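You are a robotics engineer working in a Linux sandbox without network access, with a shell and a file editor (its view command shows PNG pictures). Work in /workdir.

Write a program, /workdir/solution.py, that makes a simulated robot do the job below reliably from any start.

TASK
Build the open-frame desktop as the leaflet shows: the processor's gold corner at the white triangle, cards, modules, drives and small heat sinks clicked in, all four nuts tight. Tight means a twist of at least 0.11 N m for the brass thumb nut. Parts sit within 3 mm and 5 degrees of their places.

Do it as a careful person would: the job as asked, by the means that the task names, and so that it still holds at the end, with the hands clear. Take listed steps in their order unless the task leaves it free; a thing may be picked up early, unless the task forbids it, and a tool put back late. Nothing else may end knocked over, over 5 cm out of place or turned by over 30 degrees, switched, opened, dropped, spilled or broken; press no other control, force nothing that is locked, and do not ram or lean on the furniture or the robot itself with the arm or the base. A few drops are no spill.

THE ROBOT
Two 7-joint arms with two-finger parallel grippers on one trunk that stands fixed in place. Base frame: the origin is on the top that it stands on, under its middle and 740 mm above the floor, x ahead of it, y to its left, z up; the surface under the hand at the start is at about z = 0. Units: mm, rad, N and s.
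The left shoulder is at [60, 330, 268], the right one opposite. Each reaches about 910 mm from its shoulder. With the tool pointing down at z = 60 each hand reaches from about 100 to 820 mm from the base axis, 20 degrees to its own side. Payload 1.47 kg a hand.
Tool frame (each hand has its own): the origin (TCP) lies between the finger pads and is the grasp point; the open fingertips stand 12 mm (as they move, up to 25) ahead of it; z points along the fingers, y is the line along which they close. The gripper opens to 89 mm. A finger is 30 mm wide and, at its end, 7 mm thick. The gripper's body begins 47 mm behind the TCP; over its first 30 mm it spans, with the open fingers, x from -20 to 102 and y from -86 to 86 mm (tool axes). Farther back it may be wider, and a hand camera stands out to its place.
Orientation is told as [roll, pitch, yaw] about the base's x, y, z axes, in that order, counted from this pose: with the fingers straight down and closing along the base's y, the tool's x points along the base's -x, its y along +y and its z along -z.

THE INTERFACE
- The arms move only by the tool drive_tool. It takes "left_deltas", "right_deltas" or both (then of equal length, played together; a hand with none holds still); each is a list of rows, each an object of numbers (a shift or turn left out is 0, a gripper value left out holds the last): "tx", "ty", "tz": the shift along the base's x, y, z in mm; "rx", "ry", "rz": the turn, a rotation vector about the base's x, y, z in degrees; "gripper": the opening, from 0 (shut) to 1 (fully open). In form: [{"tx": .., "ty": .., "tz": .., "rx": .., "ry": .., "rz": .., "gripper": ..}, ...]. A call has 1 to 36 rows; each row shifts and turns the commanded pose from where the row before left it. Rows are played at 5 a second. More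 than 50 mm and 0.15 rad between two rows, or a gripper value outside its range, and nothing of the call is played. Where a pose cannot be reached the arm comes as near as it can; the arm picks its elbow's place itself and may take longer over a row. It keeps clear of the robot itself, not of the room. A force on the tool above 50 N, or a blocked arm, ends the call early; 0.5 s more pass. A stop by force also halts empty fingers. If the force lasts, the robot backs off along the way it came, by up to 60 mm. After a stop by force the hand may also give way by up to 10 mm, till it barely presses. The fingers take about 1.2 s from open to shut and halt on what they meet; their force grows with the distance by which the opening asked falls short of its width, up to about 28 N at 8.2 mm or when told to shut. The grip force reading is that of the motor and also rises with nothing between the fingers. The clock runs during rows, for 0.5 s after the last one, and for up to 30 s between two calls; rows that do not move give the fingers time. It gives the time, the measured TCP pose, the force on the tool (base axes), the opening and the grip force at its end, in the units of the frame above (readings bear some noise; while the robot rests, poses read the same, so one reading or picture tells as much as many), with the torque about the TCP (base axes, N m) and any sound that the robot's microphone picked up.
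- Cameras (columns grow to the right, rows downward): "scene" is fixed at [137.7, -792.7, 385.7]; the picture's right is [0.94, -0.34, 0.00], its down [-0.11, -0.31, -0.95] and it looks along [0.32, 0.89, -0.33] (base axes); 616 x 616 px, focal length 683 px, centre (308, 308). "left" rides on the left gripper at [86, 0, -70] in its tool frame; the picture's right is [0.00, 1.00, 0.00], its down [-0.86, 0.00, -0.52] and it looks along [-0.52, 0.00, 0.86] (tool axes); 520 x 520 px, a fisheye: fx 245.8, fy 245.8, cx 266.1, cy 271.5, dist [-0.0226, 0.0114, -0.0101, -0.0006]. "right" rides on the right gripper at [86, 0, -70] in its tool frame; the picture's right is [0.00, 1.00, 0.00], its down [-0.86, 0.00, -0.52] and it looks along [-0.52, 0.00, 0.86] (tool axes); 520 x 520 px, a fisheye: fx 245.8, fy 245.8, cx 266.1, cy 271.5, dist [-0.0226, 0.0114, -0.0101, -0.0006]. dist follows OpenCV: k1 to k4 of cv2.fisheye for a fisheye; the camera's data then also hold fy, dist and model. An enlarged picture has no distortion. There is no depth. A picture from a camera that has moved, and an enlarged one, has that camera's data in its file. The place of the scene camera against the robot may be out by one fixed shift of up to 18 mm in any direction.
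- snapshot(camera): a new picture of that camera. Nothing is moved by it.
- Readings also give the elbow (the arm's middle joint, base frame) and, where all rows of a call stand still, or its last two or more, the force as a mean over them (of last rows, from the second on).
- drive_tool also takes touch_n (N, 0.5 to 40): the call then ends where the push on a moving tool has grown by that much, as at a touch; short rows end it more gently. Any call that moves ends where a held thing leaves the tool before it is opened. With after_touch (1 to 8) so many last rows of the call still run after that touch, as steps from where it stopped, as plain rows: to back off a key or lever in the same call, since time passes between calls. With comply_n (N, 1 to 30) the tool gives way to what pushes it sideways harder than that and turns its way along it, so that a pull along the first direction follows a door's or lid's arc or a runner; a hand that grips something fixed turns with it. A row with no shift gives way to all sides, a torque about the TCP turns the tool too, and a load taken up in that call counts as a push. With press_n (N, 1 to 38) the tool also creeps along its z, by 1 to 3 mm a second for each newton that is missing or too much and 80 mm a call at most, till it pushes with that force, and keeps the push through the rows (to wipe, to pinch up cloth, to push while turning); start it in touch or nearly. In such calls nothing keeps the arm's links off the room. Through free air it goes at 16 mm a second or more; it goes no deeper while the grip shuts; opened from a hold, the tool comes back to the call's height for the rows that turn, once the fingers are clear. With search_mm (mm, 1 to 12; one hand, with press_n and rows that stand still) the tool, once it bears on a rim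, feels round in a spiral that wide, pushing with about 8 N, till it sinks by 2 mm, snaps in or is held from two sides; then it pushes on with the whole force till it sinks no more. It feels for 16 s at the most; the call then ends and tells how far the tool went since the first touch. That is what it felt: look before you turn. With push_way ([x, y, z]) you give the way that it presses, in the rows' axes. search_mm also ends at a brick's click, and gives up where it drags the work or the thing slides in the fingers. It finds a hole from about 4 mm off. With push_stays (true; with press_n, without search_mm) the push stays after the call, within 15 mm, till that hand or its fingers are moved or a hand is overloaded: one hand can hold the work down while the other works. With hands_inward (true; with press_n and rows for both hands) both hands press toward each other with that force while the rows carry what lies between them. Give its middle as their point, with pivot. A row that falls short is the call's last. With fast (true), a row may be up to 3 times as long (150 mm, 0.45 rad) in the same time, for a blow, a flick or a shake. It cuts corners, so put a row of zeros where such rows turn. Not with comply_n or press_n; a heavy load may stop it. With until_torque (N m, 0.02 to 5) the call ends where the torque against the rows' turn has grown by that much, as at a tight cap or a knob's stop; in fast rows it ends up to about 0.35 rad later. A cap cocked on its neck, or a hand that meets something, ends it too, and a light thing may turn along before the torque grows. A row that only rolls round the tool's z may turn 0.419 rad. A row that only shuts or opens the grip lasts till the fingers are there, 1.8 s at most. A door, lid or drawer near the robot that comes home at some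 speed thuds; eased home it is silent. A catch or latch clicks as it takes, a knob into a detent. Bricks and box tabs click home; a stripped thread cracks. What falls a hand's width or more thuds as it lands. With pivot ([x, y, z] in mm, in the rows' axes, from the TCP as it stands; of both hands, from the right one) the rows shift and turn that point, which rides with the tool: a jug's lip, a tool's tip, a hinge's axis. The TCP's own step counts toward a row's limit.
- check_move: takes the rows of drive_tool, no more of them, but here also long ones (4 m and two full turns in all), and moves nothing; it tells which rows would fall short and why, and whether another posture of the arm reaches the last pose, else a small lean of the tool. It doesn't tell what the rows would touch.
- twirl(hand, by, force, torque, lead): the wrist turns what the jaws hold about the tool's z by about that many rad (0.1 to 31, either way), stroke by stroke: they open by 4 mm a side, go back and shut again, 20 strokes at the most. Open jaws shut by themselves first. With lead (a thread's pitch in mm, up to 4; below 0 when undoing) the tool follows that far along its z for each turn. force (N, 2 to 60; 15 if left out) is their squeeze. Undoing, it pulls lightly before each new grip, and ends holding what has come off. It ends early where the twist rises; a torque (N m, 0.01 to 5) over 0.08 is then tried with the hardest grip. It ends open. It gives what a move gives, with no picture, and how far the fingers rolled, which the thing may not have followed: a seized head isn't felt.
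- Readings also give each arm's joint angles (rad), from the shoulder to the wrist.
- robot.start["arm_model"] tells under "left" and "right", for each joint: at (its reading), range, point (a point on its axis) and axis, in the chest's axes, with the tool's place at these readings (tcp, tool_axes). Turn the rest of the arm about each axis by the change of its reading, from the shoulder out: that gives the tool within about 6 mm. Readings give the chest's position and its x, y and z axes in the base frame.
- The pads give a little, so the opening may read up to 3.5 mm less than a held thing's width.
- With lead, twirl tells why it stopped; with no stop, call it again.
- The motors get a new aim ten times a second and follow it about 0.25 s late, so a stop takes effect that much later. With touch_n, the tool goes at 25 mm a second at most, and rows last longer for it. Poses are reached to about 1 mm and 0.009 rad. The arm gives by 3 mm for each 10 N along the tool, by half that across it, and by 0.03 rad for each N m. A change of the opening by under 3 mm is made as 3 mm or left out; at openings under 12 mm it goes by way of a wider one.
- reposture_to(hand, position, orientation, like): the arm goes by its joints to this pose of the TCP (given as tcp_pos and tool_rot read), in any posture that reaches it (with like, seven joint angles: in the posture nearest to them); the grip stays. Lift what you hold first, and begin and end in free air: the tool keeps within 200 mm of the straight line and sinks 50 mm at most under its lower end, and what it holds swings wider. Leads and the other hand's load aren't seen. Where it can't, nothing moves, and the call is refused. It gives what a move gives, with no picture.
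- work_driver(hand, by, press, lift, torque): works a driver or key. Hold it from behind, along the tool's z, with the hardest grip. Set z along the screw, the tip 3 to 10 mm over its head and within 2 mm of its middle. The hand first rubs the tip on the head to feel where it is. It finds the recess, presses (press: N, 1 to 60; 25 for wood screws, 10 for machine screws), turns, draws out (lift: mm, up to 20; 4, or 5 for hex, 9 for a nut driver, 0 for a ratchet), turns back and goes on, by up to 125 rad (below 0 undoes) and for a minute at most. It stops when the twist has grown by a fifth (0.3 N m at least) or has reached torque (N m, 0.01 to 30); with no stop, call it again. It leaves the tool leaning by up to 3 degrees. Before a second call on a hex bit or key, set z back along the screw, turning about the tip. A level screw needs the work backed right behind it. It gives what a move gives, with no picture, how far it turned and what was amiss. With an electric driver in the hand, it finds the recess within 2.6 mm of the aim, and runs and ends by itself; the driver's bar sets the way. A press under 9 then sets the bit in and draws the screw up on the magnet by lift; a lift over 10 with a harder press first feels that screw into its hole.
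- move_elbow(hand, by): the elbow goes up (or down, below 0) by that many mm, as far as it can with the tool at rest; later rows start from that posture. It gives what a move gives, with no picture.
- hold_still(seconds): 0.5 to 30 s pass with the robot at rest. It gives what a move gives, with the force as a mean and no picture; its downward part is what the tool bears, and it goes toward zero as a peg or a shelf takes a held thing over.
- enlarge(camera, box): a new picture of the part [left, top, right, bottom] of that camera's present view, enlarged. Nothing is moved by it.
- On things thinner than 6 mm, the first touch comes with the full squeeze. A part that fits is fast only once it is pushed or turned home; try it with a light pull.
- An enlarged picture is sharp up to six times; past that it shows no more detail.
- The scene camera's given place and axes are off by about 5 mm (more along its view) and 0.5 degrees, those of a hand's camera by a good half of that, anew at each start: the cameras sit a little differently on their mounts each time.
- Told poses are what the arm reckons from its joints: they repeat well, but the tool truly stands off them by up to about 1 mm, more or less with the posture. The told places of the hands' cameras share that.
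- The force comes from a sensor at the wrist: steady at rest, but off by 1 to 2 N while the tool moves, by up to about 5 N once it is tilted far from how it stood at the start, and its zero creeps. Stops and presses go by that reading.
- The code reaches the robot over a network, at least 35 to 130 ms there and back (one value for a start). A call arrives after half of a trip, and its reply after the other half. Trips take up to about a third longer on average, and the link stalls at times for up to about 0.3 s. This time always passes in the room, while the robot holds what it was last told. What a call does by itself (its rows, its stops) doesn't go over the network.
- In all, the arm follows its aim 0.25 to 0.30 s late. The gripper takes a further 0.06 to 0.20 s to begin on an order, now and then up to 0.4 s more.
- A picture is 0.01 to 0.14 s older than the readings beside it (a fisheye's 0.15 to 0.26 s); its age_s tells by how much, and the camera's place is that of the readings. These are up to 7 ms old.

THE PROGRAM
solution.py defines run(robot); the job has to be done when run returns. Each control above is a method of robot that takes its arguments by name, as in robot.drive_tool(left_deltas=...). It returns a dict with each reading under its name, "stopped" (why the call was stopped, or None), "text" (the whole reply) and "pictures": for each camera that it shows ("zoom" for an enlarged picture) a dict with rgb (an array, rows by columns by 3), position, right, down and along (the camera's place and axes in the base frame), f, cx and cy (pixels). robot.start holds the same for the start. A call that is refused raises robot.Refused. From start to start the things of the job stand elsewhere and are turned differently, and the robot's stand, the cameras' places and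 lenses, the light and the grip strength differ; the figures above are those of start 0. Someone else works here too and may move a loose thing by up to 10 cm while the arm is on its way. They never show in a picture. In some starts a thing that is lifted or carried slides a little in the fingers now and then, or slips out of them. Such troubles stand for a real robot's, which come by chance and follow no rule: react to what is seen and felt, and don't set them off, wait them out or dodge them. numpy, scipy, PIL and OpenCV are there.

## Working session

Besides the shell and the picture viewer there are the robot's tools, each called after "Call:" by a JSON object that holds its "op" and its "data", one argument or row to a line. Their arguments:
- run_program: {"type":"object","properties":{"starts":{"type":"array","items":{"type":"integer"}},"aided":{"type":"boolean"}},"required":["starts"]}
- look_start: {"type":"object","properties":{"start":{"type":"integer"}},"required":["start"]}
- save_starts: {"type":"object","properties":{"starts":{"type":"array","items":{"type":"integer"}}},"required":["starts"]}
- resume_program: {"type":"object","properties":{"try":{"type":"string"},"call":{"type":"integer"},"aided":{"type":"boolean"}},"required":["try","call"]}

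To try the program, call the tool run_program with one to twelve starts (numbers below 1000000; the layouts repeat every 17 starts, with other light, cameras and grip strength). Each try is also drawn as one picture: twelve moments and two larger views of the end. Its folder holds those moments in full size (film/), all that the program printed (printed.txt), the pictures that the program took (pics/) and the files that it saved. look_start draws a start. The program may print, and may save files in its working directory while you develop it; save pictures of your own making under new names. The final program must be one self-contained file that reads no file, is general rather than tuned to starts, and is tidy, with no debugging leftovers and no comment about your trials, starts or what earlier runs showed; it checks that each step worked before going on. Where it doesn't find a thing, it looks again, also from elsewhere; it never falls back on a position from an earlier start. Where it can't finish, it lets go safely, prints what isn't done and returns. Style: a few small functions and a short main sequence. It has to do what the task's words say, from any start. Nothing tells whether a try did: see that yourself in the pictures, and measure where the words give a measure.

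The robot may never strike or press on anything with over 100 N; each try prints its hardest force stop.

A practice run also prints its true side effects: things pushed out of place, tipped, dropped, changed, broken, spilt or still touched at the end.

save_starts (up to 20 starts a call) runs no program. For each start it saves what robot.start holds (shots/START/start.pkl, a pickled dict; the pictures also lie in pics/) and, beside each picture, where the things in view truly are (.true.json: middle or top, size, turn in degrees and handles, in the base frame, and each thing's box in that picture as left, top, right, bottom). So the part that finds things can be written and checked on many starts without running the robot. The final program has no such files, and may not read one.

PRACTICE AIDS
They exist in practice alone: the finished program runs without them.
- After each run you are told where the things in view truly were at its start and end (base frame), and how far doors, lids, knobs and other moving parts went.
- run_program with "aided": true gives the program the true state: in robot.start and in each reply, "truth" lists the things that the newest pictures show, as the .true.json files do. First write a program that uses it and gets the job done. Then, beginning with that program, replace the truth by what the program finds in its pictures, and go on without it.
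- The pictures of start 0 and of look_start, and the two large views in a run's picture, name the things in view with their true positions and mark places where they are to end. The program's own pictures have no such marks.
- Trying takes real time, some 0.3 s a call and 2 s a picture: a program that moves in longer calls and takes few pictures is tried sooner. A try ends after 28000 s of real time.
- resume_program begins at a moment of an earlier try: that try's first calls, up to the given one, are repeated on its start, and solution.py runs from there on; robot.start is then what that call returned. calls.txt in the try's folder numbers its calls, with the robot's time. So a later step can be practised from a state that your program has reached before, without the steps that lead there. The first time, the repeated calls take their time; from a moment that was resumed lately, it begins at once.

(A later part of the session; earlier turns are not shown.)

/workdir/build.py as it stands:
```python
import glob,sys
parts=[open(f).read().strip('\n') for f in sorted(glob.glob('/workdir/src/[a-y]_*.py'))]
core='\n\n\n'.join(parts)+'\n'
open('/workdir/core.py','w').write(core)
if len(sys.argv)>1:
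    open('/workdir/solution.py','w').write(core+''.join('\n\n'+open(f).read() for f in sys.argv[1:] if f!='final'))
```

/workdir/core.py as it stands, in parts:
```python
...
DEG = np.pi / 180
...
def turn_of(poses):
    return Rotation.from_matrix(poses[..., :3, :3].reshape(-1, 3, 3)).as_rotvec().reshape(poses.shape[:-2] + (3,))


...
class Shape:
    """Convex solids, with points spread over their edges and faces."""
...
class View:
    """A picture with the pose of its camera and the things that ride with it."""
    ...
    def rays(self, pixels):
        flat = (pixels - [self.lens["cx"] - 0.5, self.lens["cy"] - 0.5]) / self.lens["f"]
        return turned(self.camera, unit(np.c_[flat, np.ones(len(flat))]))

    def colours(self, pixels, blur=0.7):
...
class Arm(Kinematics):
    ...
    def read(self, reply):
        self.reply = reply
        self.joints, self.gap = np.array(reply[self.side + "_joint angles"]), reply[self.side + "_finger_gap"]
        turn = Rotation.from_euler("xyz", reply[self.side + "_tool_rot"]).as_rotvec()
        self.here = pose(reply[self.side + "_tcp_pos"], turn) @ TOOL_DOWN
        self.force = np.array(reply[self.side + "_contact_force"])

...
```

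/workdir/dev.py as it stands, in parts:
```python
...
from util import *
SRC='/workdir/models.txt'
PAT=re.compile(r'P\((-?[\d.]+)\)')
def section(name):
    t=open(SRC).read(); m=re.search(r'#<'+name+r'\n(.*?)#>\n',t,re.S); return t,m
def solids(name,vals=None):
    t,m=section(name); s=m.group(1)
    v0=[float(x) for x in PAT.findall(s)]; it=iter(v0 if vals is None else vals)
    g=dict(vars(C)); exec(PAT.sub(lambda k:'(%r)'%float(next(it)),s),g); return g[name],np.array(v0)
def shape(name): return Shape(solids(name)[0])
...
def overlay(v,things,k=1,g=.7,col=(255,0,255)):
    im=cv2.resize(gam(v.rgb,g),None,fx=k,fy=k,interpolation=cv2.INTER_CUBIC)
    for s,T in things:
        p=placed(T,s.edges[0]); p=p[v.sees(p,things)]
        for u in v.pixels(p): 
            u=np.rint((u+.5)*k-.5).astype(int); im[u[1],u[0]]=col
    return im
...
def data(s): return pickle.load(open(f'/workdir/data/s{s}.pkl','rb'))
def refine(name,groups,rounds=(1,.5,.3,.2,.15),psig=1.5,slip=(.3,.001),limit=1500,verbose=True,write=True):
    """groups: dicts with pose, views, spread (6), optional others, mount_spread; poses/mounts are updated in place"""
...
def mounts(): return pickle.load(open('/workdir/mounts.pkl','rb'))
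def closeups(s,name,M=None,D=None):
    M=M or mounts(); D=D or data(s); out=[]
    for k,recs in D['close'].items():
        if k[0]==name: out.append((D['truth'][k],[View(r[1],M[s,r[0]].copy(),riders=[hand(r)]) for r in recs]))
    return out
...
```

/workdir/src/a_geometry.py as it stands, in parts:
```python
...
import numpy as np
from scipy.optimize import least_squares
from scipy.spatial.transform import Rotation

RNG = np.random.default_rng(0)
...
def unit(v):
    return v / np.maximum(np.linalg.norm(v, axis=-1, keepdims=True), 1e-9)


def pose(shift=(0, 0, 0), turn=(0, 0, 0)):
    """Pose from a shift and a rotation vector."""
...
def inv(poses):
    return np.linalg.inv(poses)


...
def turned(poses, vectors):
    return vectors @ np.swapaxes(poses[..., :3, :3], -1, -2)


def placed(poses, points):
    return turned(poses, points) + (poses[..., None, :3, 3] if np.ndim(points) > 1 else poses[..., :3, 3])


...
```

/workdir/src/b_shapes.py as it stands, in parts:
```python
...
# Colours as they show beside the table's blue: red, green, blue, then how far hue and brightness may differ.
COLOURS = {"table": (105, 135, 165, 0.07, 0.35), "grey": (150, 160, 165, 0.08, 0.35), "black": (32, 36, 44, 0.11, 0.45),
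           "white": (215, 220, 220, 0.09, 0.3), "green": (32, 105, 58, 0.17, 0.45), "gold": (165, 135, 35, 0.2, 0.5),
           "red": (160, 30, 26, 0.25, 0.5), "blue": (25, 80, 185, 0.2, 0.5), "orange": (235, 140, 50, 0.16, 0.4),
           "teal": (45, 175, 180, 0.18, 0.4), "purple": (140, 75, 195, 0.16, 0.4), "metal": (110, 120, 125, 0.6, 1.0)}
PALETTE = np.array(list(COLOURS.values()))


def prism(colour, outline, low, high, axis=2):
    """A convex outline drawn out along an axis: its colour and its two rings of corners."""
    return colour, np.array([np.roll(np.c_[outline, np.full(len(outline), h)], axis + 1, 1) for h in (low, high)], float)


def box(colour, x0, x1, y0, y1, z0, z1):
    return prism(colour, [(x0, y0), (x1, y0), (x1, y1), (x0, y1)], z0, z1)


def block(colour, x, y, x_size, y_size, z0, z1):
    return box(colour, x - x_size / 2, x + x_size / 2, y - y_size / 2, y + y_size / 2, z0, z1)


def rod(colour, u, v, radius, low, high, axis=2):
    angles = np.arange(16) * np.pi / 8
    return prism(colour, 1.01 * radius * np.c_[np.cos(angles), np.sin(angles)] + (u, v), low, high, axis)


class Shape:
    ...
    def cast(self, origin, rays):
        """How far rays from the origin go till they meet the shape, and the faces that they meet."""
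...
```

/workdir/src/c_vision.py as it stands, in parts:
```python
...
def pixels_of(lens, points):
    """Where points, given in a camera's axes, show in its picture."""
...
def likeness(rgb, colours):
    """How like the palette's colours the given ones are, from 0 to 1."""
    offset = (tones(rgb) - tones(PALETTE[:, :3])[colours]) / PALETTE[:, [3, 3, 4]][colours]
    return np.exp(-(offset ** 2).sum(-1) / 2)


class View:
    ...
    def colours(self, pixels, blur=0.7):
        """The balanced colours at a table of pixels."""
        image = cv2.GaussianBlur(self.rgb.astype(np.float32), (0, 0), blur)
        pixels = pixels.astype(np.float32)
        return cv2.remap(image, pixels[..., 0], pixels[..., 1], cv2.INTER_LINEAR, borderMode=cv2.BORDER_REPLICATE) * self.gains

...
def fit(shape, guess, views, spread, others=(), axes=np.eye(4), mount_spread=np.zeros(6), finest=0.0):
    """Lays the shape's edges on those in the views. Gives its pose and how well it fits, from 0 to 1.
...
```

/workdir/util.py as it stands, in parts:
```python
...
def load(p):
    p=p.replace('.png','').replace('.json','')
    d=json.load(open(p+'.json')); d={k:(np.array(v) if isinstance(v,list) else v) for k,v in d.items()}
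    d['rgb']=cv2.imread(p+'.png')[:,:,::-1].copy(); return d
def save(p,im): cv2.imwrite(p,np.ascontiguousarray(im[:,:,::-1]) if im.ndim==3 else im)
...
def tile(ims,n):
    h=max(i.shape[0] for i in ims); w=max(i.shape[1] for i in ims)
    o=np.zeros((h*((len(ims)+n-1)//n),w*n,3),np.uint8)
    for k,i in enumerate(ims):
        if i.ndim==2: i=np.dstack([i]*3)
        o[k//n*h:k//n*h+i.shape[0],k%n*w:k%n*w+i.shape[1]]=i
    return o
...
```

View /workdir/v/a.png

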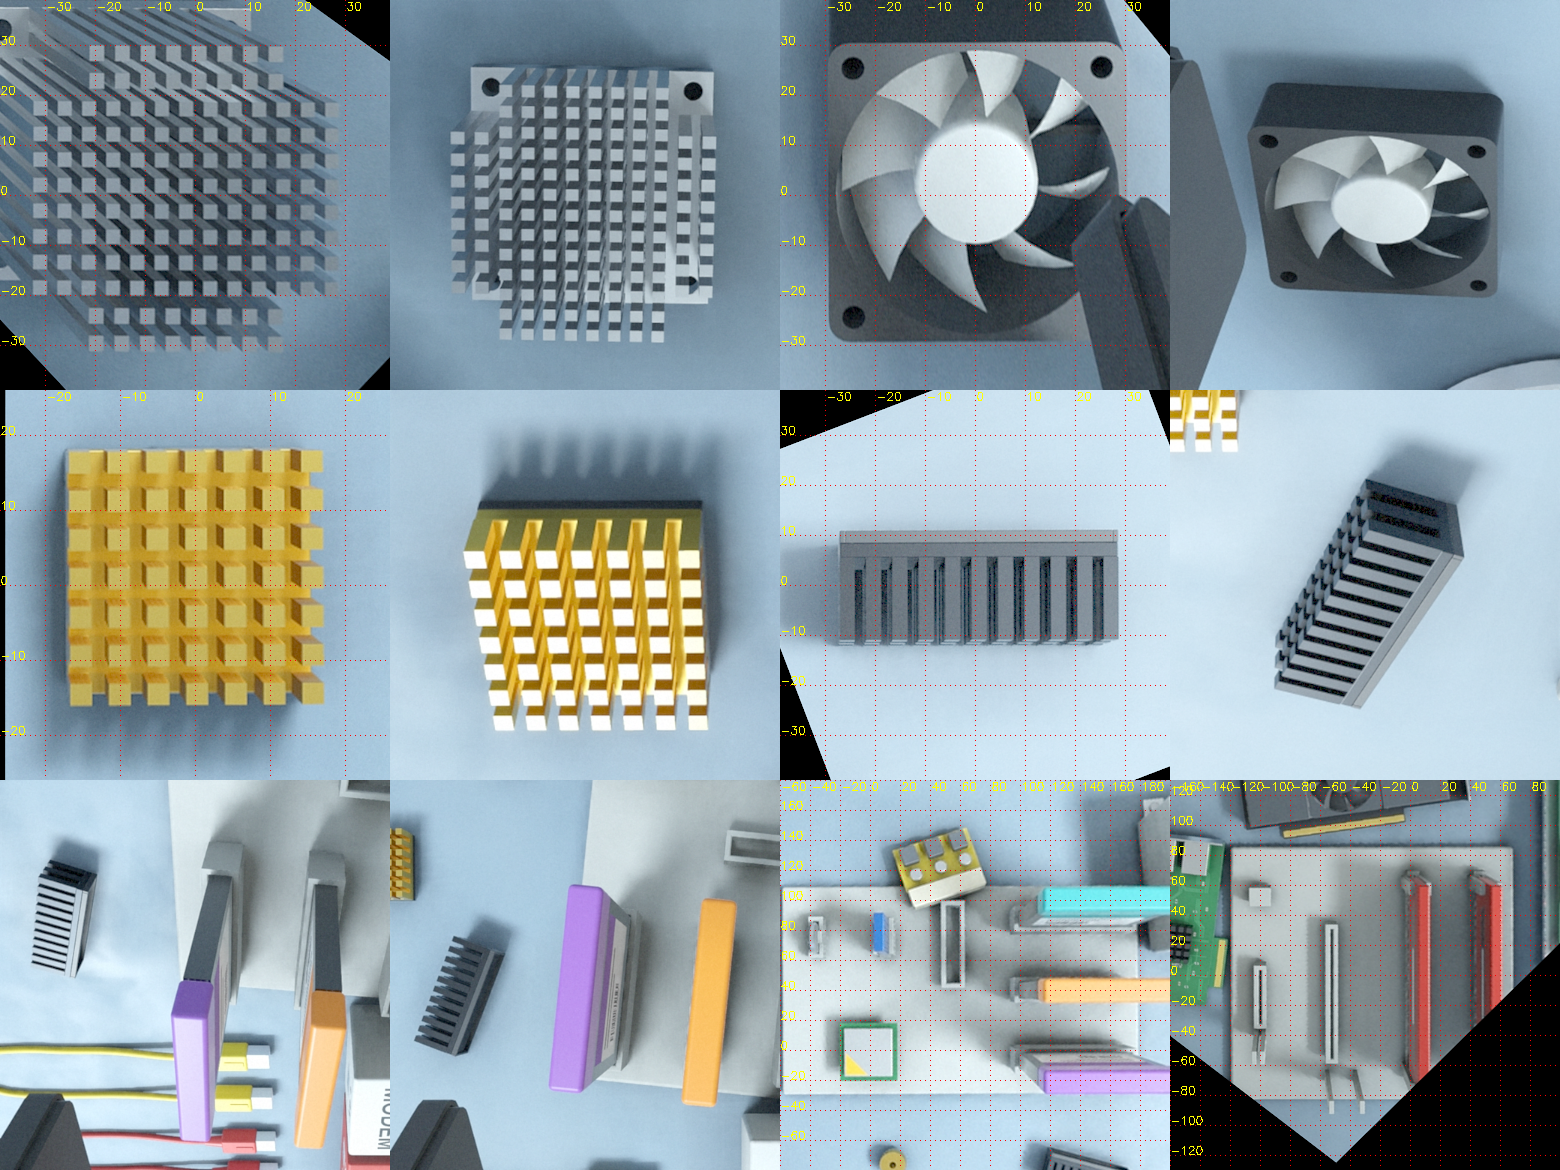

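```bash
cd /workdir; cat >> models.txt <<'E'
#<PROCESSOR
PROCESSOR = [block("green", 0, 0, P(37.5), P(37.5), 0, P(1.6)), block("grey", 0, 0, P(31), P(31), 1.6, 4.9),
             prism("gold", [(P(-14.6), P(-14.6)), (P(0), P(-14.6)), (P(-14.6), P(0))], 4.9, 5)]
#>
#<CHIPSET_SINK
CHIPSET_SINK = ([block("black", 0, 0, 34, 34, 0, P(2)), block("brass", 0, 0, 34, 34, 2, 13.9)]
                + [block("metal", x, y, P(3), P(3), 13.9, P(14)) for x in np.linspace(-1, 1, 7) * P(15.5) for y in np.linspace(-1, 1, 7) * P(15.5)])
#>
#<REGULATOR_SINK
REGULATOR_SINK = ([block("dark", 0, 0, P(56), P(16), 0, P(5))]
                  + [block("dark", x, y, P(3), P(3), 5, P(22)) for x in np.linspace(-1, 1, 11) * P(26.5) for y in np.array((-1, 0, 1)) * P(6.5)])
#>
#<COOLER
PINS = np.linspace(-1, 1, 12) * P(28.5)
COOLER = ([block("grey", 0, 0, P(60), P(60), 0, P(4)), block("metal", 0, 0, 60, 39.3, 4, 25.9), block("metal", 0, 0, 39.3, 60, 4, 25.9)]
          + [block("grey", x, y, P(3), P(3), 25.9, P(26)) for x in PINS for y in PINS if min(abs(x), abs(y)) < 20]
          + [rod("black", x, y, P(2.3), 4, 4.1) for x in (-25, 25) for y in (-25, 25)])
#>
#<FAN
FAN = ([block("dark", 0, 0, P(60), P(60), 0, 15), rod("metal", 0, 0, P(28.3), 15, 15.05), rod("white", 0, 0, P(12), 15, 15.1)]
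       + [rod("black", x, y, P(2.3), 15, 15.1) for x in (-25, 25) for y in (-25, 25)])
#>
#<NUT
NUT = [rod("brass", 0, 0, P(9), 0, P(11)), rod("black", 0, 0, P(2.2), 11, 11.1)]
#>
#<MEMORY
MEMORY = [block("black", 0, 0, 1.4, 133, 0, 8), block("red", 0, 0, P(7), P(133), 8, P(36))]
#>
#<POWER
POWER = ([block("white", 0, 0, P(10.2), P(51.2), 0, P(12)), block("yellow", 0, 0, 1.6, P(52), 12, P(42))]
         + [block("dark", 0, y * P(16), P(13), P(10), P(29), P(39)) for y in (-1, 0, 1)]
         + [rod("metal", y * P(16), P(20), P(3.5), -6.5, 6.5, 0) for y in (-1, 0, 1)])
#>
#<FLASH
FLASH = [block("black", 0, 0, 1.4, 20, 0, 8), block("blue", 0, 0, P(6.6), P(23), 8, P(44))]
#>
#<COIN
COIN = [rod("grey", 0, 10, 10, -1.6, 1.6, 0)]
#>
#<NETWORK
NETWORK = [block("gold", 0, 0, 1.7, P(33), P(0.8), P(6)), block("green", 0, 0, 1.6, P(34.2), 0, 10), box("green", -0.8, 0.8, P(-30), P(81), P(10), P(62)),
           box("black", 0.8, P(10.3), P(0), P(23), P(25), P(48)), box("metal", P(-2.8), P(15.2), P(81), P(82), P(10), P(72)), box("metal", -2.8, 15.2, 82, P(92), 71, 72),
           box("grey", 0.8, P(14), P(60), 81, P(18), P(34)), box("grey", 0.8, P(14), P(60), 81, P(40), P(56))]
#>
#<GRAPHICS
GRAPHICS = [block("gold", 0, 0, 1.7, P(83), P(0.8), P(6)), block("black", 0, 0, 1.6, P(84.2), 0, 10), box("black", -0.8, 0.8, P(-65.5), P(82), P(10), P(62)),
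            box("dark", 0.8, P(14.8), P(-61), P(70), P(12.5), P(59.5)), box("metal", P(-2.8), P(15.2), P(82), P(83), P(10), P(72)), box("metal", -2.8, 15.2, 83, P(93), 71, 72),
            box("grey", 0.8, P(8), P(-61), P(70), 59.5, P(60.5)), rod("metal", P(2), P(36), P(21.8), 14.8, 14.9, 0), rod("dark", P(2), P(36), P(9.8), 14.8, 15, 0)]
#>
#<DRIVE
DRIVE = [block("dark", 0, 0, P(70), P(10), 0, P(92)), block("purple", 0, 0, P(70), P(12), P(92), P(106)), block("metal", 0, 0, P(60), 10.2, P(20), P(85))]
#>
#<PARTS_RACK
PARTS_RACK = ([box("grey", P(-55), P(180), P(-29), P(110), 0, 8), block("grey", 0, 0, 22, 22, 8, 18), block("grey", P(54), P(73), P(15.6), P(56.6), 8, P(19)),
               block("grey", P(9.2), P(75.4), P(14), P(23), 8, P(26)), block("grey", P(-35), P(73.7), P(8.7), P(25.5), 8, P(18))]
              + [block("grey", P(132), P(-4) + k * 45, P(76.5), P(16), 8, P(20)) for k in range(3)]
              + [block("grey", P(132) + x * P(33), P(-4) + k * 45, P(10), P(16), 8, P(40)) for k in range(3) for x in (-1, 1)])
#>
#<CARD_RACK
CARD_RACK = ([box("grey", P(-124), P(65), P(-83), P(86), 0, 8), block("grey", P(-56), P(-10), P(7), P(89.6), 8, P(18)), block("grey", P(-102), P(-12), P(7), P(39.6), 8, P(18)),
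              block("grey", P(-102), P(54), P(10), P(10), 8, P(18)), block("grey", P(-102), P(-36), P(8), P(8), 8, P(45)),
              block("grey", P(-58), P(-62), P(3), P(8), 8, P(45)), block("grey", P(-40), P(-62), P(3), P(8), 8, P(45))]
             + [block("grey", x, 0, P(7), P(138.5), 8, P(15)) for x in (0, 44)]
             + [block("grey", x, y * P(62), P(13), P(8), 8, P(34)) for x in (0, 44) for y in (-1, 1)])
#>
E
python3 - <<'E'
s=open('src/b_shapes.py').read()
a=s.index('COLOURS = {'); b=s.index('PALETTE =')
s=s[:a]+'''COLOURS = {"table": (105, 135, 165, 0.07, 0.35), "grey": (150, 160, 165, 0.08, 0.35), "black": (32, 36, 44, 0.11, 0.45),
           "white": (215, 220, 220, 0.09, 0.3), "dark": (50, 56, 66, 0.09, 0.5), "green": (32, 105, 58, 0.17, 0.45),
           "gold": (190, 160, 55, 0.2, 0.5), "brass": (140, 110, 25, 0.2, 0.5), "yellow": (145, 130, 30, 0.2, 0.5),
           "red": (160, 30, 26, 0.25, 0.5), "blue": (25, 80, 185, 0.2, 0.5), "orange": (235, 140, 50, 0.16, 0.4),
           "teal": (45, 175, 180, 0.18, 0.4), "purple": (140, 75, 195, 0.16, 0.4), "metal": (110, 120, 125, 0.6, 1.0)}
'''+s[b:]
open('src/b_shapes.py','w').write(s)
s=open('src/c_vision.py').read()
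s+='''

def clue_maps(view, shape, known):
    """Half-size maps of how much each pixel speaks for each of the shape's colours and, last, for an edge."""
    rgb = cv2.pyrDown(view.rgb).astype(np.float32) * view.gains
    maps = np.zeros((len(PALETTE) + 1,) + rgb.shape[:2], np.float32)
    for colour in set(shape.colours):
        like = likeness(rgb, colour) ** 0.5
        maps[colour] = np.clip(np.log((like + 0.02) / (like.mean() + 0.05)), -1.5, 1.5)
    slope = np.linalg.norm(np.concatenate(np.gradient(np.log(rgb + 40), axis=(0, 1)), 2), axis=2)
    maps[-1] = cv2.GaussianBlur(slope ** 2 / (slope ** 2 + 0.15 ** 2), (0, 0), 1)
    taken = np.zeros(rgb.shape[:2], np.uint8)
    for other, place in list(known) + view.riders:
        for _, rings in other.solids[:8]:
            corners = placed(inv(view.camera) @ place, rings.reshape(-1, 3))
            if corners[:, 2].min() > 5:
                cv2.fillConvexPoly(taken, cv2.convexHull((pixels_of(view.lens, corners) / 2).astype(np.int32)), 1)
    taken[[0, -1]] = taken[:, [0, -1]] = 1
    maps[:, taken > 0] = 0
    return maps


def clue_scores(shape, rest, places, views, maps):
    """A quick, rough measure of how well the shape fits the views at each of many places."""
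    points, faces = shape.skin
    edges = shape.edges[0][np.linspace(0, len(shape.edges[0]) - 1, 300).astype(int)]
    upper = np.flatnonzero(turned(rest, shape.normals[faces])[:, 2] > -0.5)[:110]
    above = placed(inv(rest), 1e3 * Z)
    edges = edges[shape.cast(above, unit(edges - above))[0] > np.linalg.norm(edges - above, axis=1) - 1]
    points, faces = np.vstack([points[upper], edges[::1 + len(edges) // 60]]).astype(np.float32), faces[upper]
    layers = np.r_[shape.colours[faces], np.full(len(points) - len(faces), -1)]
    scores = np.zeros(len(places))
    for view, layer_maps in zip(views, maps):
        in_camera = (inv(view.camera) @ places).astype(np.float32)
        pixels = np.clip(pixels_of(view.lens, placed(in_camera, points)) / 2 + 0.5, 0, layer_maps.shape[1] - 1).astype(int)
        clues = layer_maps[layers, pixels[..., 1], pixels[..., 0]]
        sight = np.einsum("nji,nj->ni", in_camera[:, :3, :3], unit(in_camera[:, :3, 3]))
        facing = np.maximum(0, -sight @ shape.normals[faces].T)
        scores += (clues[:, :len(faces)] * facing).sum(1) / (facing.sum(1) + 3) + 3 * clues[:, len(faces):].mean(1)
    return scores


def hunt(shape, rests, views, around, radius, known=(), under=(), lean=0.0, floors=(0, 0), count=1):
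    """Searches a part of the table for a shape that lies in one of its rests. Gives (pose, quality) pairs, the best first.

    known things hide what lies behind them, and the shape may lie on those under it, with its lowest corner between floors.
    """
    maps, hopes = [clue_maps(view, shape, known) for view in views], []
    corners = shape.corners[ConvexHull(shape.corners).vertices] - shape.middle

    def places_of(rest, states):
        places = pose(states[:, :3], states[:, 3:] * [1, 1, 0]) @ pose(turn=states[:, 3:] * Z) @ rest
        places[:, 2, 3] = np.clip(states[:, 2], *floors) - turned(places, corners)[..., 2].min(1)
        return places @ pose(-shape.middle)

    for rest in rests:
        size = np.array([radius, radius, (floors[1] - floors[0]) / 2, lean / 2, lean / 2, np.pi])
        states = RNG.uniform(-1, 1, (int(np.clip(150 * (radius / shape.radius) ** 2, 1200, 7000)), 6)) * size
        states[:, :3] += [around[0], around[1], np.mean(floors)]
        jitter = np.array([shape.radius / 6, shape.radius / 6, size[2], lean / 2, lean / 2, 0.25])
        for keep in (40, 20, 12, 8, 6, 4):
            scores = clue_scores(shape, rest, places_of(rest, states), views, maps)
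            best = []
            while len(best) < keep + 2 * count and scores.max() > -99:
                best.append((scores.max(), states[scores.argmax()]))
                apart = states - best[-1][1]
                scores[(np.hypot(*apart.T[:2]) < shape.radius / 3) & (np.cos(apart[:, 5]) > 0.85)] = -99
            states = np.repeat([state for _, state in best], 30, 0)
            states += jitter * RNG.normal(size=states.shape) * (np.arange(len(states)) % 30 > 0)[:, None]
            jitter *= 0.65
        hopes += [(score, places_of(rest, state[None])[0]) for score, state in best]
    hopes.sort(key=lambda hope: -hope[0])
    spread = np.array([2.5, 2.5, 0.3 + (floors[1] - floors[0]) / 4, 0.003 + lean / 3, 0.003 + lean / 3, 0.06])
    fits = [fit(shape, place, views, spread, list(known) + list(under), finest=0.35)
            for score, place in hopes[:4 + 2 * count] if score > 0.6 * hopes[0][0]]
    return sorted(fits, key=lambda found: -found[1])
'''
open('src/c_vision.py','w').write(s)
s=open('src/a_geometry.py').read()
s=s.replace('from scipy.optimize import least_squares\n','from scipy.spatial import ConvexHull\n')
open('src/a_geometry.py','w').write(s)
E
python3 build.py
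cat > t3.py <<'E'
from dev import *
import time,sys
UP=[np.eye(4)]; SX=[pose(turn=s*np.pi/2*Y) for s in (1,-1)]
SPEC={'processor':('PROCESSOR',UP,0,(18,18)),'chipset heat sink':('CHIPSET_SINK',UP,0,(0,0)),'regulator heat sink':('REGULATOR_SINK',UP+[pose(turn=np.pi/2*X)],0,(0,0)),
'processor cooler':('COOLER',UP,0,(0,0)),'cooler fan':('FAN',UP,0,(0,0)),'power module':('POWER',UP+SX[:1],.25,(0,9)),'flash module':('FLASH',UP,0,(8,8)),
'network card':('NETWORK',UP+SX,.25,(-2,9)),'graphics card':('GRAPHICS',UP+SX,.25,(-2,9)),'memory stick':('MEMORY',UP,0,(8,8)),'purple disk drive':('DRIVE',UP,0,(8,8))}
M=mounts(); names=[n for n in SPEC if any(a in n for a in sys.argv[1:])]; out={n:[] for n in names}; S={n:shape(SPEC[n][0]) for n in names}
for s in range(17):
    D=data(s)
    for n in names:
        for t,V in closeups(s,n,M,D)[:1]:
            t0=time.time(); _,rests,lean,fl=SPEC[n]
            r=C.hunt(S[n],rests,V,t['centre'],25,lean=lean,floors=fl); T,q=r[0]
            out[n].append(dict(s=s,pose=T,views=V,q=q,t=t,alt=[x[1] for x in r[1:]],dt=time.time()-t0))
for n in names:
    print(n,'dt %.1f'%np.mean([g['dt'] for g in out[n]]),' '.join('%d:%.2f/%.1f'%(g['s'],g['q'],np.linalg.norm(placed(g['pose'],S[n].middle)-g['t']['centre'])) for g in out[n]))
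    pickle.dump(out[n],open(f'G_{SPEC[n][0]}.pkl','wb'))
E
time python3 t3.py r o
```

```text
processor dt 0.3 0:0.64/0.3 1:0.65/1.2 2:0.67/1.1 3:0.63/0.7 4:0.59/0.6 5:0.67/1.1 6:0.66/1.5 7:0.62/0.9 8:0.56/1.3 9:0.63/0.8 10:0.68/0.6 11:0.63/0.7 12:0.67/1.1 13:0.66/0.3 14:0.62/1.3 15:0.65/1.6 16:0.63/0.8
regulator heat sink dt 0.7 0:0.63/0.7 1:0.50/5.9 2:0.56/0.9 3:0.68/1.2 4:0.44/1.2 5:0.49/5.5 6:0.63/1.5 7:0.54/5.7 8:0.51/5.2 9:0.51/5.0 10:0.42/0.3 11:0.41/1.0 12:0.46/0.4 13:0.57/1.0 14:0.60/1.0 15:0.61/0.4 16:0.60/1.0
processor cooler dt 1.7 0:0.55/0.7 1:0.52/0.8 2:0.51/1.1 3:0.39/2.4 4:0.53/1.3 5:0.51/1.1 6:0.45/1.2 7:0.54/0.6 8:0.50/1.3 9:0.57/1.1 10:0.50/0.3 11:0.52/0.6 13:0.53/0.7 14:0.55/1.5 15:0.51/1.6 16:0.50/0.9
cooler fan dt 0.5 0:0.66/0.7 1:0.64/0.6 2:0.67/0.9 3:0.70/0.8 4:0.66/1.3 5:0.65/0.8 6:0.63/2.1 7:0.69/0.6 8:0.66/1.1 9:0.67/0.6 10:0.61/0.7 11:0.61/0.9 12:0.65/0.9 13:0.68/1.2 14:0.66/1.2 15:0.64/1.5 16:0.62/0.9
power module dt 0.4 0:0.25/1.4 1:0.34/1.0 2:0.39/1.4 3:0.41/0.7 4:0.31/1.3 5:0.12/7.5 6:0.19/8.4 7:0.44/0.7 8:0.29/0.6 9:0.45/3.8 10:0.24/16.9 11:0.41/1.9 12:0.30/1.2 13:0.41/2.3 14:0.29/6.8 15:0.32/1.3 16:0.36/1.7
flash module dt 0.2 0:0.51/1.2 1:0.36/0.6 2:0.41/1.2 3:0.33/0.5 4:0.66/0.8 5:0.36/0.8 6:0.39/1.9 7:0.55/0.8 8:0.27/1.4 9:0.39/0.7 10:0.33/0.7 11:0.50/0.6 12:0.44/1.1 13:0.40/0.9 14:0.38/0.6 15:0.30/1.3 16:0.46/1.0
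network card dt 0.6 0:0.42/4.6 1:0.52/5.2 2:0.43/5.6 3:0.47/6.4 4:0.63/4.7 5:0.45/7.2 6:0.35/4.7 7:0.47/4.2 8:0.27/4.8 9:0.53/4.6 10:0.28/4.4 11:0.45/5.6 12:0.52/5.3 13:0.42/6.2 14:0.45/6.0 15:0.35/14.1 16:0.38/5.8
graphics card dt 0.7 0:0.71/26.8 1:0.60/5.9 2:0.58/5.5 3:0.51/14.6 4:0.57/4.5 5:0.55/7.9 6:0.57/5.3 7:0.54/4.6 8:0.72/11.6 9:0.71/5.1 10:0.57/5.7 11:0.67/6.6 12:0.68/5.5 13:0.75/2.9 14:0.61/6.1 15:0.55/6.4 16:0.61/3.7
memory stick dt 0.4 0:0.44/1.4 1:0.39/17.7 2:0.45/0.8 3:0.39/10.7 4:0.46/1.2 5:0.57/0.7 6:0.53/0.6 7:0.48/0.4 8:0.38/8.7 9:0.46/0.8 10:0.53/2.9 11:0.55/1.0 12:0.45/44.4 13:0.47/0.8 14:0.51/43.0 15:0.50/2.0 16:0.40/44.1
purple disk drive dt 0.4 0:0.55/1.0 1:0.50/1.7 2:0.48/3.0 3:0.43/0.7 4:0.40/0.5 5:0.51/1.3 6:0.42/0.8 7:0.33/7.8 8:0.40/0.7 9:0.43/1.0 10:0.35/0.8 11:0.45/0.8 12:0.48/0.9 13:0.53/1.6 14:0.40/1.0 15:0.36/1.9 16:0.50/0.6
real	1m39.849s
user	2m58.621s
sys	0m0.724s
```

```bash
cd /workdir; export OMP_NUM_THREADS=1 OPENBLAS_NUM_THREADS=1; cat > t4.py <<'E'
from dev import *
import sys
ims=[]
for name in sys.argv[1:]:
    G=pickle.load(open(f'G_{name}.pkl','rb')); S=shape(name); off={'NETWORK':5,'GRAPHICS':5}.get(name,0)
    G=[g for g in G if np.linalg.norm(placed(g['pose'],S.middle-off*Y)-g['t']['centre'])<2.6]
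    for g in G:
        loose=name in('NETWORK','GRAPHICS','POWER','DRIVE','FLASH','MEMORY')
        g['spread']=np.array([1,1,.5 if loose else .3,.02 if loose else .003,.02 if loose else .003,.02])
    v,sd=refine(name,G,rounds=(.35,.3,.25,.2),psig=.7,limit=700,verbose=False)
    print(len(G),section(name)[1].group(1).replace('P(','(').strip())
    S=shape(name); ims+=[cv2.resize(overlay(g['views'][0],[(S,g['pose'])],1),(390,390),interpolation=cv2.INTER_AREA) for g in (G[0],G[5])]
save('v/%s.png'%sys.argv[1],tile(ims,4))
E
python3 t4.py PROCESSOR REGULATOR_SINK COOLER FAN POWER FLASH > o1.txt & python3 t4.py NETWORK GRAPHICS MEMORY DRIVE > o2.txt; wait; cat o1.txt o2.txt
```

```text
17 PROCESSOR = [block("green", 0, 0, (37.15), (37.23), 0, (1.64)), block("grey", 0, 0, (30.48), (30.6), 1.6, 4.9),
             prism("gold", [((-14.36), (-14.41)), ((-0.04), (-14.43)), ((-14.41), (-0.08))], 4.9, 5)]
12 REGULATOR_SINK = ([block("dark", 0, 0, (55.58), (15.72), 0, (5.37))]
                  + [block("dark", x, y, (3.03), (3.48), 5, (21.82)) for x in np.linspace(-1, 1, 11) * (26.38) for y in np.array((-1, 0, 1)) * (6.21)])
16 PINS = np.linspace(-1, 1, 12) * (28.5)
COOLER = ([block("grey", 0, 0, (59.96), (59.98), 0, (4.6)), block("metal", 0, 0, 60, 39.3, 4, 25.9), block("metal", 0, 0, 39.3, 60, 4, 25.9)]
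          + [block("grey", x, y, (3), (3), 25.9, (26)) for x in PINS for y in PINS if min(abs(x), abs(y)) < 20]
          + [rod("black", x, y, (2.3), 4, 4.1) for x in (-25, 25) for y in (-25, 25)])
17 FAN = ([block("dark", 0, 0, (59.88), (59.88), 0, 15), rod("metal", 0, 0, (28.47), 15, 15.05), rod("white", 0, 0, (12.38), 15, 15.1)]
       + [rod("black", x, y, (2.26), 15, 15.1) for x in (-25, 25) for y in (-25, 25)])
12 POWER = ([block("white", 0, 0, (9.06), (49.79), 0, (12.15)), block("yellow", 0, 0, 1.6, (51.74), 12, (41.68))]
         + [block("dark", 0, y * (16.95), (12.26), (10.48), (28.11), (39.5)) for y in (-1, 0, 1)]
         + [rod("metal", y * (16.92), (19.9), (3.84), -6.5, 6.5, 0) for y in (-1, 0, 1)])
17 FLASH = [block("black", 0, 0, 1.4, 20, 0, 8), block("blue", 0, 0, (5.64), (22.68), 8, (44.05))]
14 NETWORK = [block("gold", 0, 0, 1.7, (31.7), (1.28), (5.37)), block("green", 0, 0, 1.6, (33.61), 0, 10), box("green", -0.8, 0.8, (-29.8), (82.57), (9.62), (61.74)),
           box("black", 0.8, (9.7), (-0.2), (23.56), (23.96), (47.76)), box("metal", (-2.54), (15.32), (82.26), (82.26), (9.45), (71.6)), box("metal", -2.8, 15.2, 82, (92.2), 71, 72),
           box("grey", 0.8, (13.99), (60.48), 81, (18.1), (33.94)), box("grey", 0.8, (14.18), (60.44), 81, (40.03), (55.81))]
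11 GRAPHICS = [block("gold", 0, 0, 1.7, (82.05), (1.16), (5.3)), block("black", 0, 0, 1.6, (83.56), 0, 10), box("black", -0.8, 0.8, (-65.68), (81.94), (9.54), (61.82)),
            box("dark", 0.8, (14.47), (-61.75), (69.68), (12.45), (59.68)), box("metal", (-2.73), (14.92), (81.72), (82.84), (9.67), (71.76)), box("metal", -2.8, 15.2, 83, (92.69), 71, 72),
            box("grey", 0.8, (8), (-61.93), (69.73), 59.5, (59.64)), rod("metal", (2.06), (36.08), (22.34), 14.8, 14.9, 0), rod("dark", (1.89), (36.09), (9.79), 14.8, 15, 0)]
10 MEMORY = [block("black", 0, 0, 1.4, 133, 0, 8), block("red", 0, 0, (5.75), (131.55), 8, (36.48))]
15 DRIVE = [block("dark", 0, 0, (69.2), (9.38), 0, (90.27)), block("purple", 0, 0, (68.13), (11.2), (89.68), (106.16)), block("metal", 0, 0, (57.63), 10.2, (22.68), (83.23))]
```

View /workdir/v/NETWORK.png

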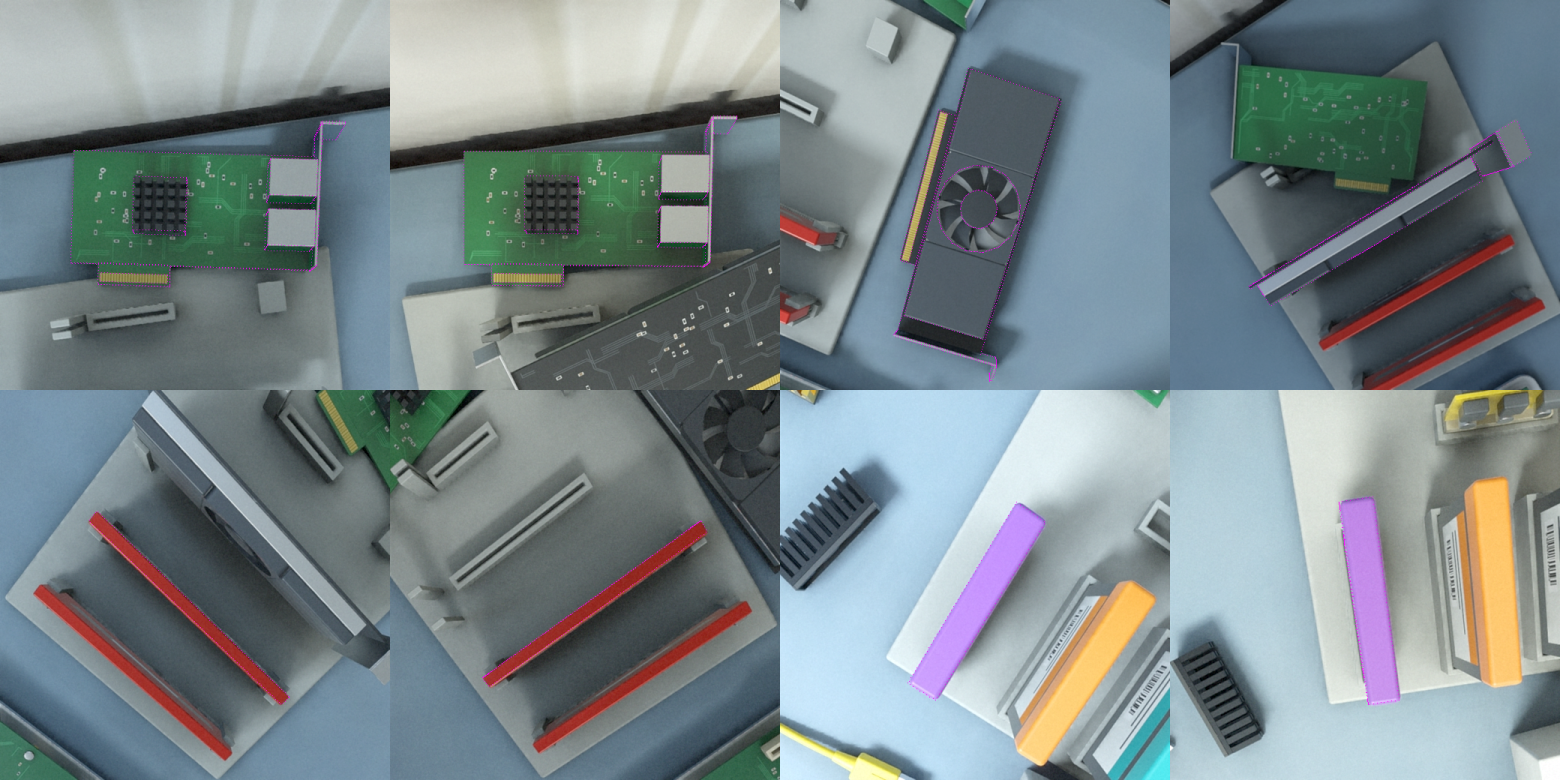

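```bash
cd /workdir; cat > build.py <<'E'
import glob,sys,re
def text(f):
    s=open(f).read()
    s=re.sub(r'^#[<>].*\n','',s,flags=re.M)
    return re.sub(r'\bP\((-?[\d.]+)\)',lambda m:'%g'%(round(float(m.group(1)),1)+0),s).strip('\n')
core='\n\n\n'.join(text(f) for f in sorted(glob.glob('/workdir/src/[a-z]_*.py')))+'\n'
open('/workdir/core.py','w').write(core)
if len(sys.argv)>1:
    open('/workdir/solution.py','w').write(core+''.join('\n\n'+open(f).read() for f in sys.argv[1:] if f!='final'))
E
python3 - <<'E'
s=open('models.txt').read()
fr=s[:s.index('#<PROCESSOR')]
rk=s[s.index('#<PARTS_RACK'):]
new='''# ---------------------------------------------------------------- the things of the job
# The frame's x points to the drive bays and its y to the ports. A part's origin is the middle of what goes into its seat.

'''+fr+'''#<LEAFLET
LEAFLET = [prism("white", [(0, 0), (P(250), P(160)), (0, P(160))], P(-175), P(175), 1)]
#>
'''+rk+'''#<PROCESSOR
PROCESSOR = [block("green", 0, 0, P(37.3), P(37.3), 0, 1.6), block("grey", 0, 0, P(30.6), P(30.6), 1.6, 4.9),
             prism("gold", [(P(-14.4), P(-14.4)), (0, P(-14.4)), (P(-14.4), 0)], 4.9, 5)]
#>
#<CHIPSET_SINK
CHIPSET_SINK = ([block("black", 0, 0, 34, 34, 0, 2), block("brass", 0, 0, 34, 34, 2, 13.9)]
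                + [block("metal", x, y, 3, 3, 13.9, 14) for x, y in itertools.product(np.linspace(-15.5, 15.5, 7), repeat=2)])
#>
#<REGULATOR_SINK
REGULATOR_SINK = [block("dark", 0, 0, 56, 16, 0, 5.3)] + [block("dark", x, 0, 3, 16, 5.3, 22) for x in np.linspace(-26.5, 26.5, 11)]
#>
#<COOLER
STUDS = list(itertools.product((-25, 25), repeat=2))
COOLER = ([block("grey", 0, 0, 60, 60, 0, 4.5), block("metal", 0, 0, 60, 39.3, 4.5, 25.9), block("metal", 0, 0, 39.3, 60, 4.5, 25.9)]
          + [block("grey", x, y, 3, 3, 25.9, 26) for x, y in itertools.product(np.linspace(-28.5, 28.5, 12), repeat=2)
             if min(abs(x), abs(y)) < 20] + [rod("black", x, y, 2.3, 4.5, 4.6) for x, y in STUDS])
#>
#<FAN
FAN = ([block("dark", 0, 0, 60, 60, 0, 15), rod("metal", 0, 0, 28.5, 15, 15.05), rod("white", 0, 0, 12.3, 15, 15.1)]
       + [rod("black", x, y, 2.3, 15, 15.1) for x, y in STUDS])
#>
#<NUT
NUT = [rod("brass", 0, 0, P(9), 0, P(11)), rod("black", 0, 0, P(2.2), 11, 11.1)]
#>
#<MEMORY
MEMORY = [block("black", 0, 0, 1.4, 133, 0, 8), block("red", 0, 0, P(6.5), P(132), 8, P(36))]
#>
#<POWER
POWER = ([block("white", 0, 0, P(10), P(51), 0, P(12)), block("yellow", 0, 0, 1.6, P(51.8), 12, P(41.8))]
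         + [block("dark", 0, y * 17, P(12.6), P(10.5), P(28.3), P(39.5)) for y in (-1, 0, 1)]
         + [rod("metal", y * 17, P(20), P(3.8), -6.5, 6.5, 0) for y in (-1, 0, 1)])
#>
#<FLASH
FLASH = [block("black", 0, 0, 1.4, 20, 0, 8), block("blue", 0, 0, P(6.2), P(22.8), 8, P(44))]
#>
#<COIN
COIN = [rod("grey", 0, 10, 10, -1.6, 1.6, 0)]
#>
#<NETWORK
BRACKET = [box("metal", -2.7, 15.2, 82, 83, 10, 72), box("metal", -2.7, 15.2, 83, 92.5, 71, 72)]
NETWORK = BRACKET + [block("gold", 0, 0, 1.7, 32, 1.2, 5.4), block("green", 0, 0, 1.6, 33.8, 0, 10),
                     box("green", -0.8, 0.8, -30, 82, 10, 62), box("black", 0.8, 9.8, 0, 24, 24, 48),
                     box("grey", 0.8, 14, 60.5, 82, 18, 34), box("grey", 0.8, 14, 60.5, 82, 40, 56)]
GRAPHICS = BRACKET + [block("gold", 0, 0, 1.7, 82, 1.2, 5.4), block("black", 0, 0, 1.6, 83.8, 0, 10),
                      box("black", -0.8, 0.8, -66, 82, 10, 62), box("dark", 0.8, 14.6, -62, 70, 12.3, 59.7),
                      box("grey", 0.8, 8, -62, 70, 59.7, 60), rod("metal", 2, 36, 22.3, 14.6, 14.7, 0),
                      rod("dark", 2, 36, 9.8, 14.6, 14.8, 0)]
#>
#<DRIVE
DRIVE = [block("dark", 0, 0, P(69.5), P(10), 0, P(90)), block("metal", 0, 0, P(58), 10.2, P(22), P(83))]
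#>


def drive(colour):
    return DRIVE + [block(colour, 0, 0, 69, 11.5, 90, 106)]
'''
open('src/f_models.py','w').write(new)
s=open('dev.py').read().replace("SRC='/workdir/models.txt'","SRC='/workdir/src/f_models.py'"); open('dev.py','w').write(s)
s=open('src/c_vision.py').read()
s=s.replace('''        return turned(self.camera, unit(np.c_[flat, np.ones(len(flat))]))
''','''        if "dist" in self.lens:
            angles = np.linspace(0, 1.5, 100)
            bent = angles * np.polyval(np.r_[self.lens["dist"][::-1], 1], angles ** 2)
            flat = unit(flat) * np.tan(np.interp(np.linalg.norm(flat, axis=1, keepdims=True), bent, angles))
        return turned(self.camera, unit(np.c_[flat, np.ones(len(flat))]))
''')
open('src/c_vision.py','w').write(s)
E
rm models.txt; python3 build.py; cat > t.py <<'E'
from dev import *
S=Shape(C.LEAFLET); F=Shape(C.FRAME); ims=[]
for s in (0,3,5,12,13,14):
    st=pickle.load(open(f'shots/{s}/start.pkl','rb')); V=[View(st['pictures'][k]) for k in('left','right')]
    r=C.hunt(F,[np.eye(4)],V,(330,150),150); T=r[0][0]
    l=C.hunt(S,[np.eye(4)],V,(610,100),150,known=[(F,T)]); L=l[0][0]
    print(s,T[:3,3].round(1),(C.turn_of(T)[2]/DEG).round(1),'%.2f'%r[0][1],L[:3,3].round(),(C.turn_of(L)/DEG).round(1),'%.2f'%l[0][1])
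    ims.append(overlay(V[0],[(F,T),(S,L)]))
save('v/a.png',tile(ims,3))
E
time python3 t.py
```

```text
0 [379.4 116.    0.4] -89.2 0.24 [537. 167.  -0.] [-0. -0.  1.] 0.12
3 [ 3.804e+02  8.330e+01 -1.000e-01] -89.1 0.19 [545. 120.  -0.] [-0.2 -0.1 -0.3] 0.25
5 [296.2 229.9  -0. ] -87.3 0.25 [684. 194.  -0.] [  -0.2    0.  -178.2] 0.27
12 [291.8 114.7   0.3] 9.7 0.19 [533. 205.   0.] [-0.   0.  -3.6] 0.14
13 [313.  138.4  -0.4] 85.9 0.23 [543. 187.  -0.] [-0.1 -0.  -0.5] 0.19
14 [ 3.436e+02  9.600e+01 -1.000e-01] -90.9 0.25 [765.  76.   0.] [ -0.   -0.  152.2] 0.14
real	0m8.440s
user	0m13.325s
sys	0m0.389s
```

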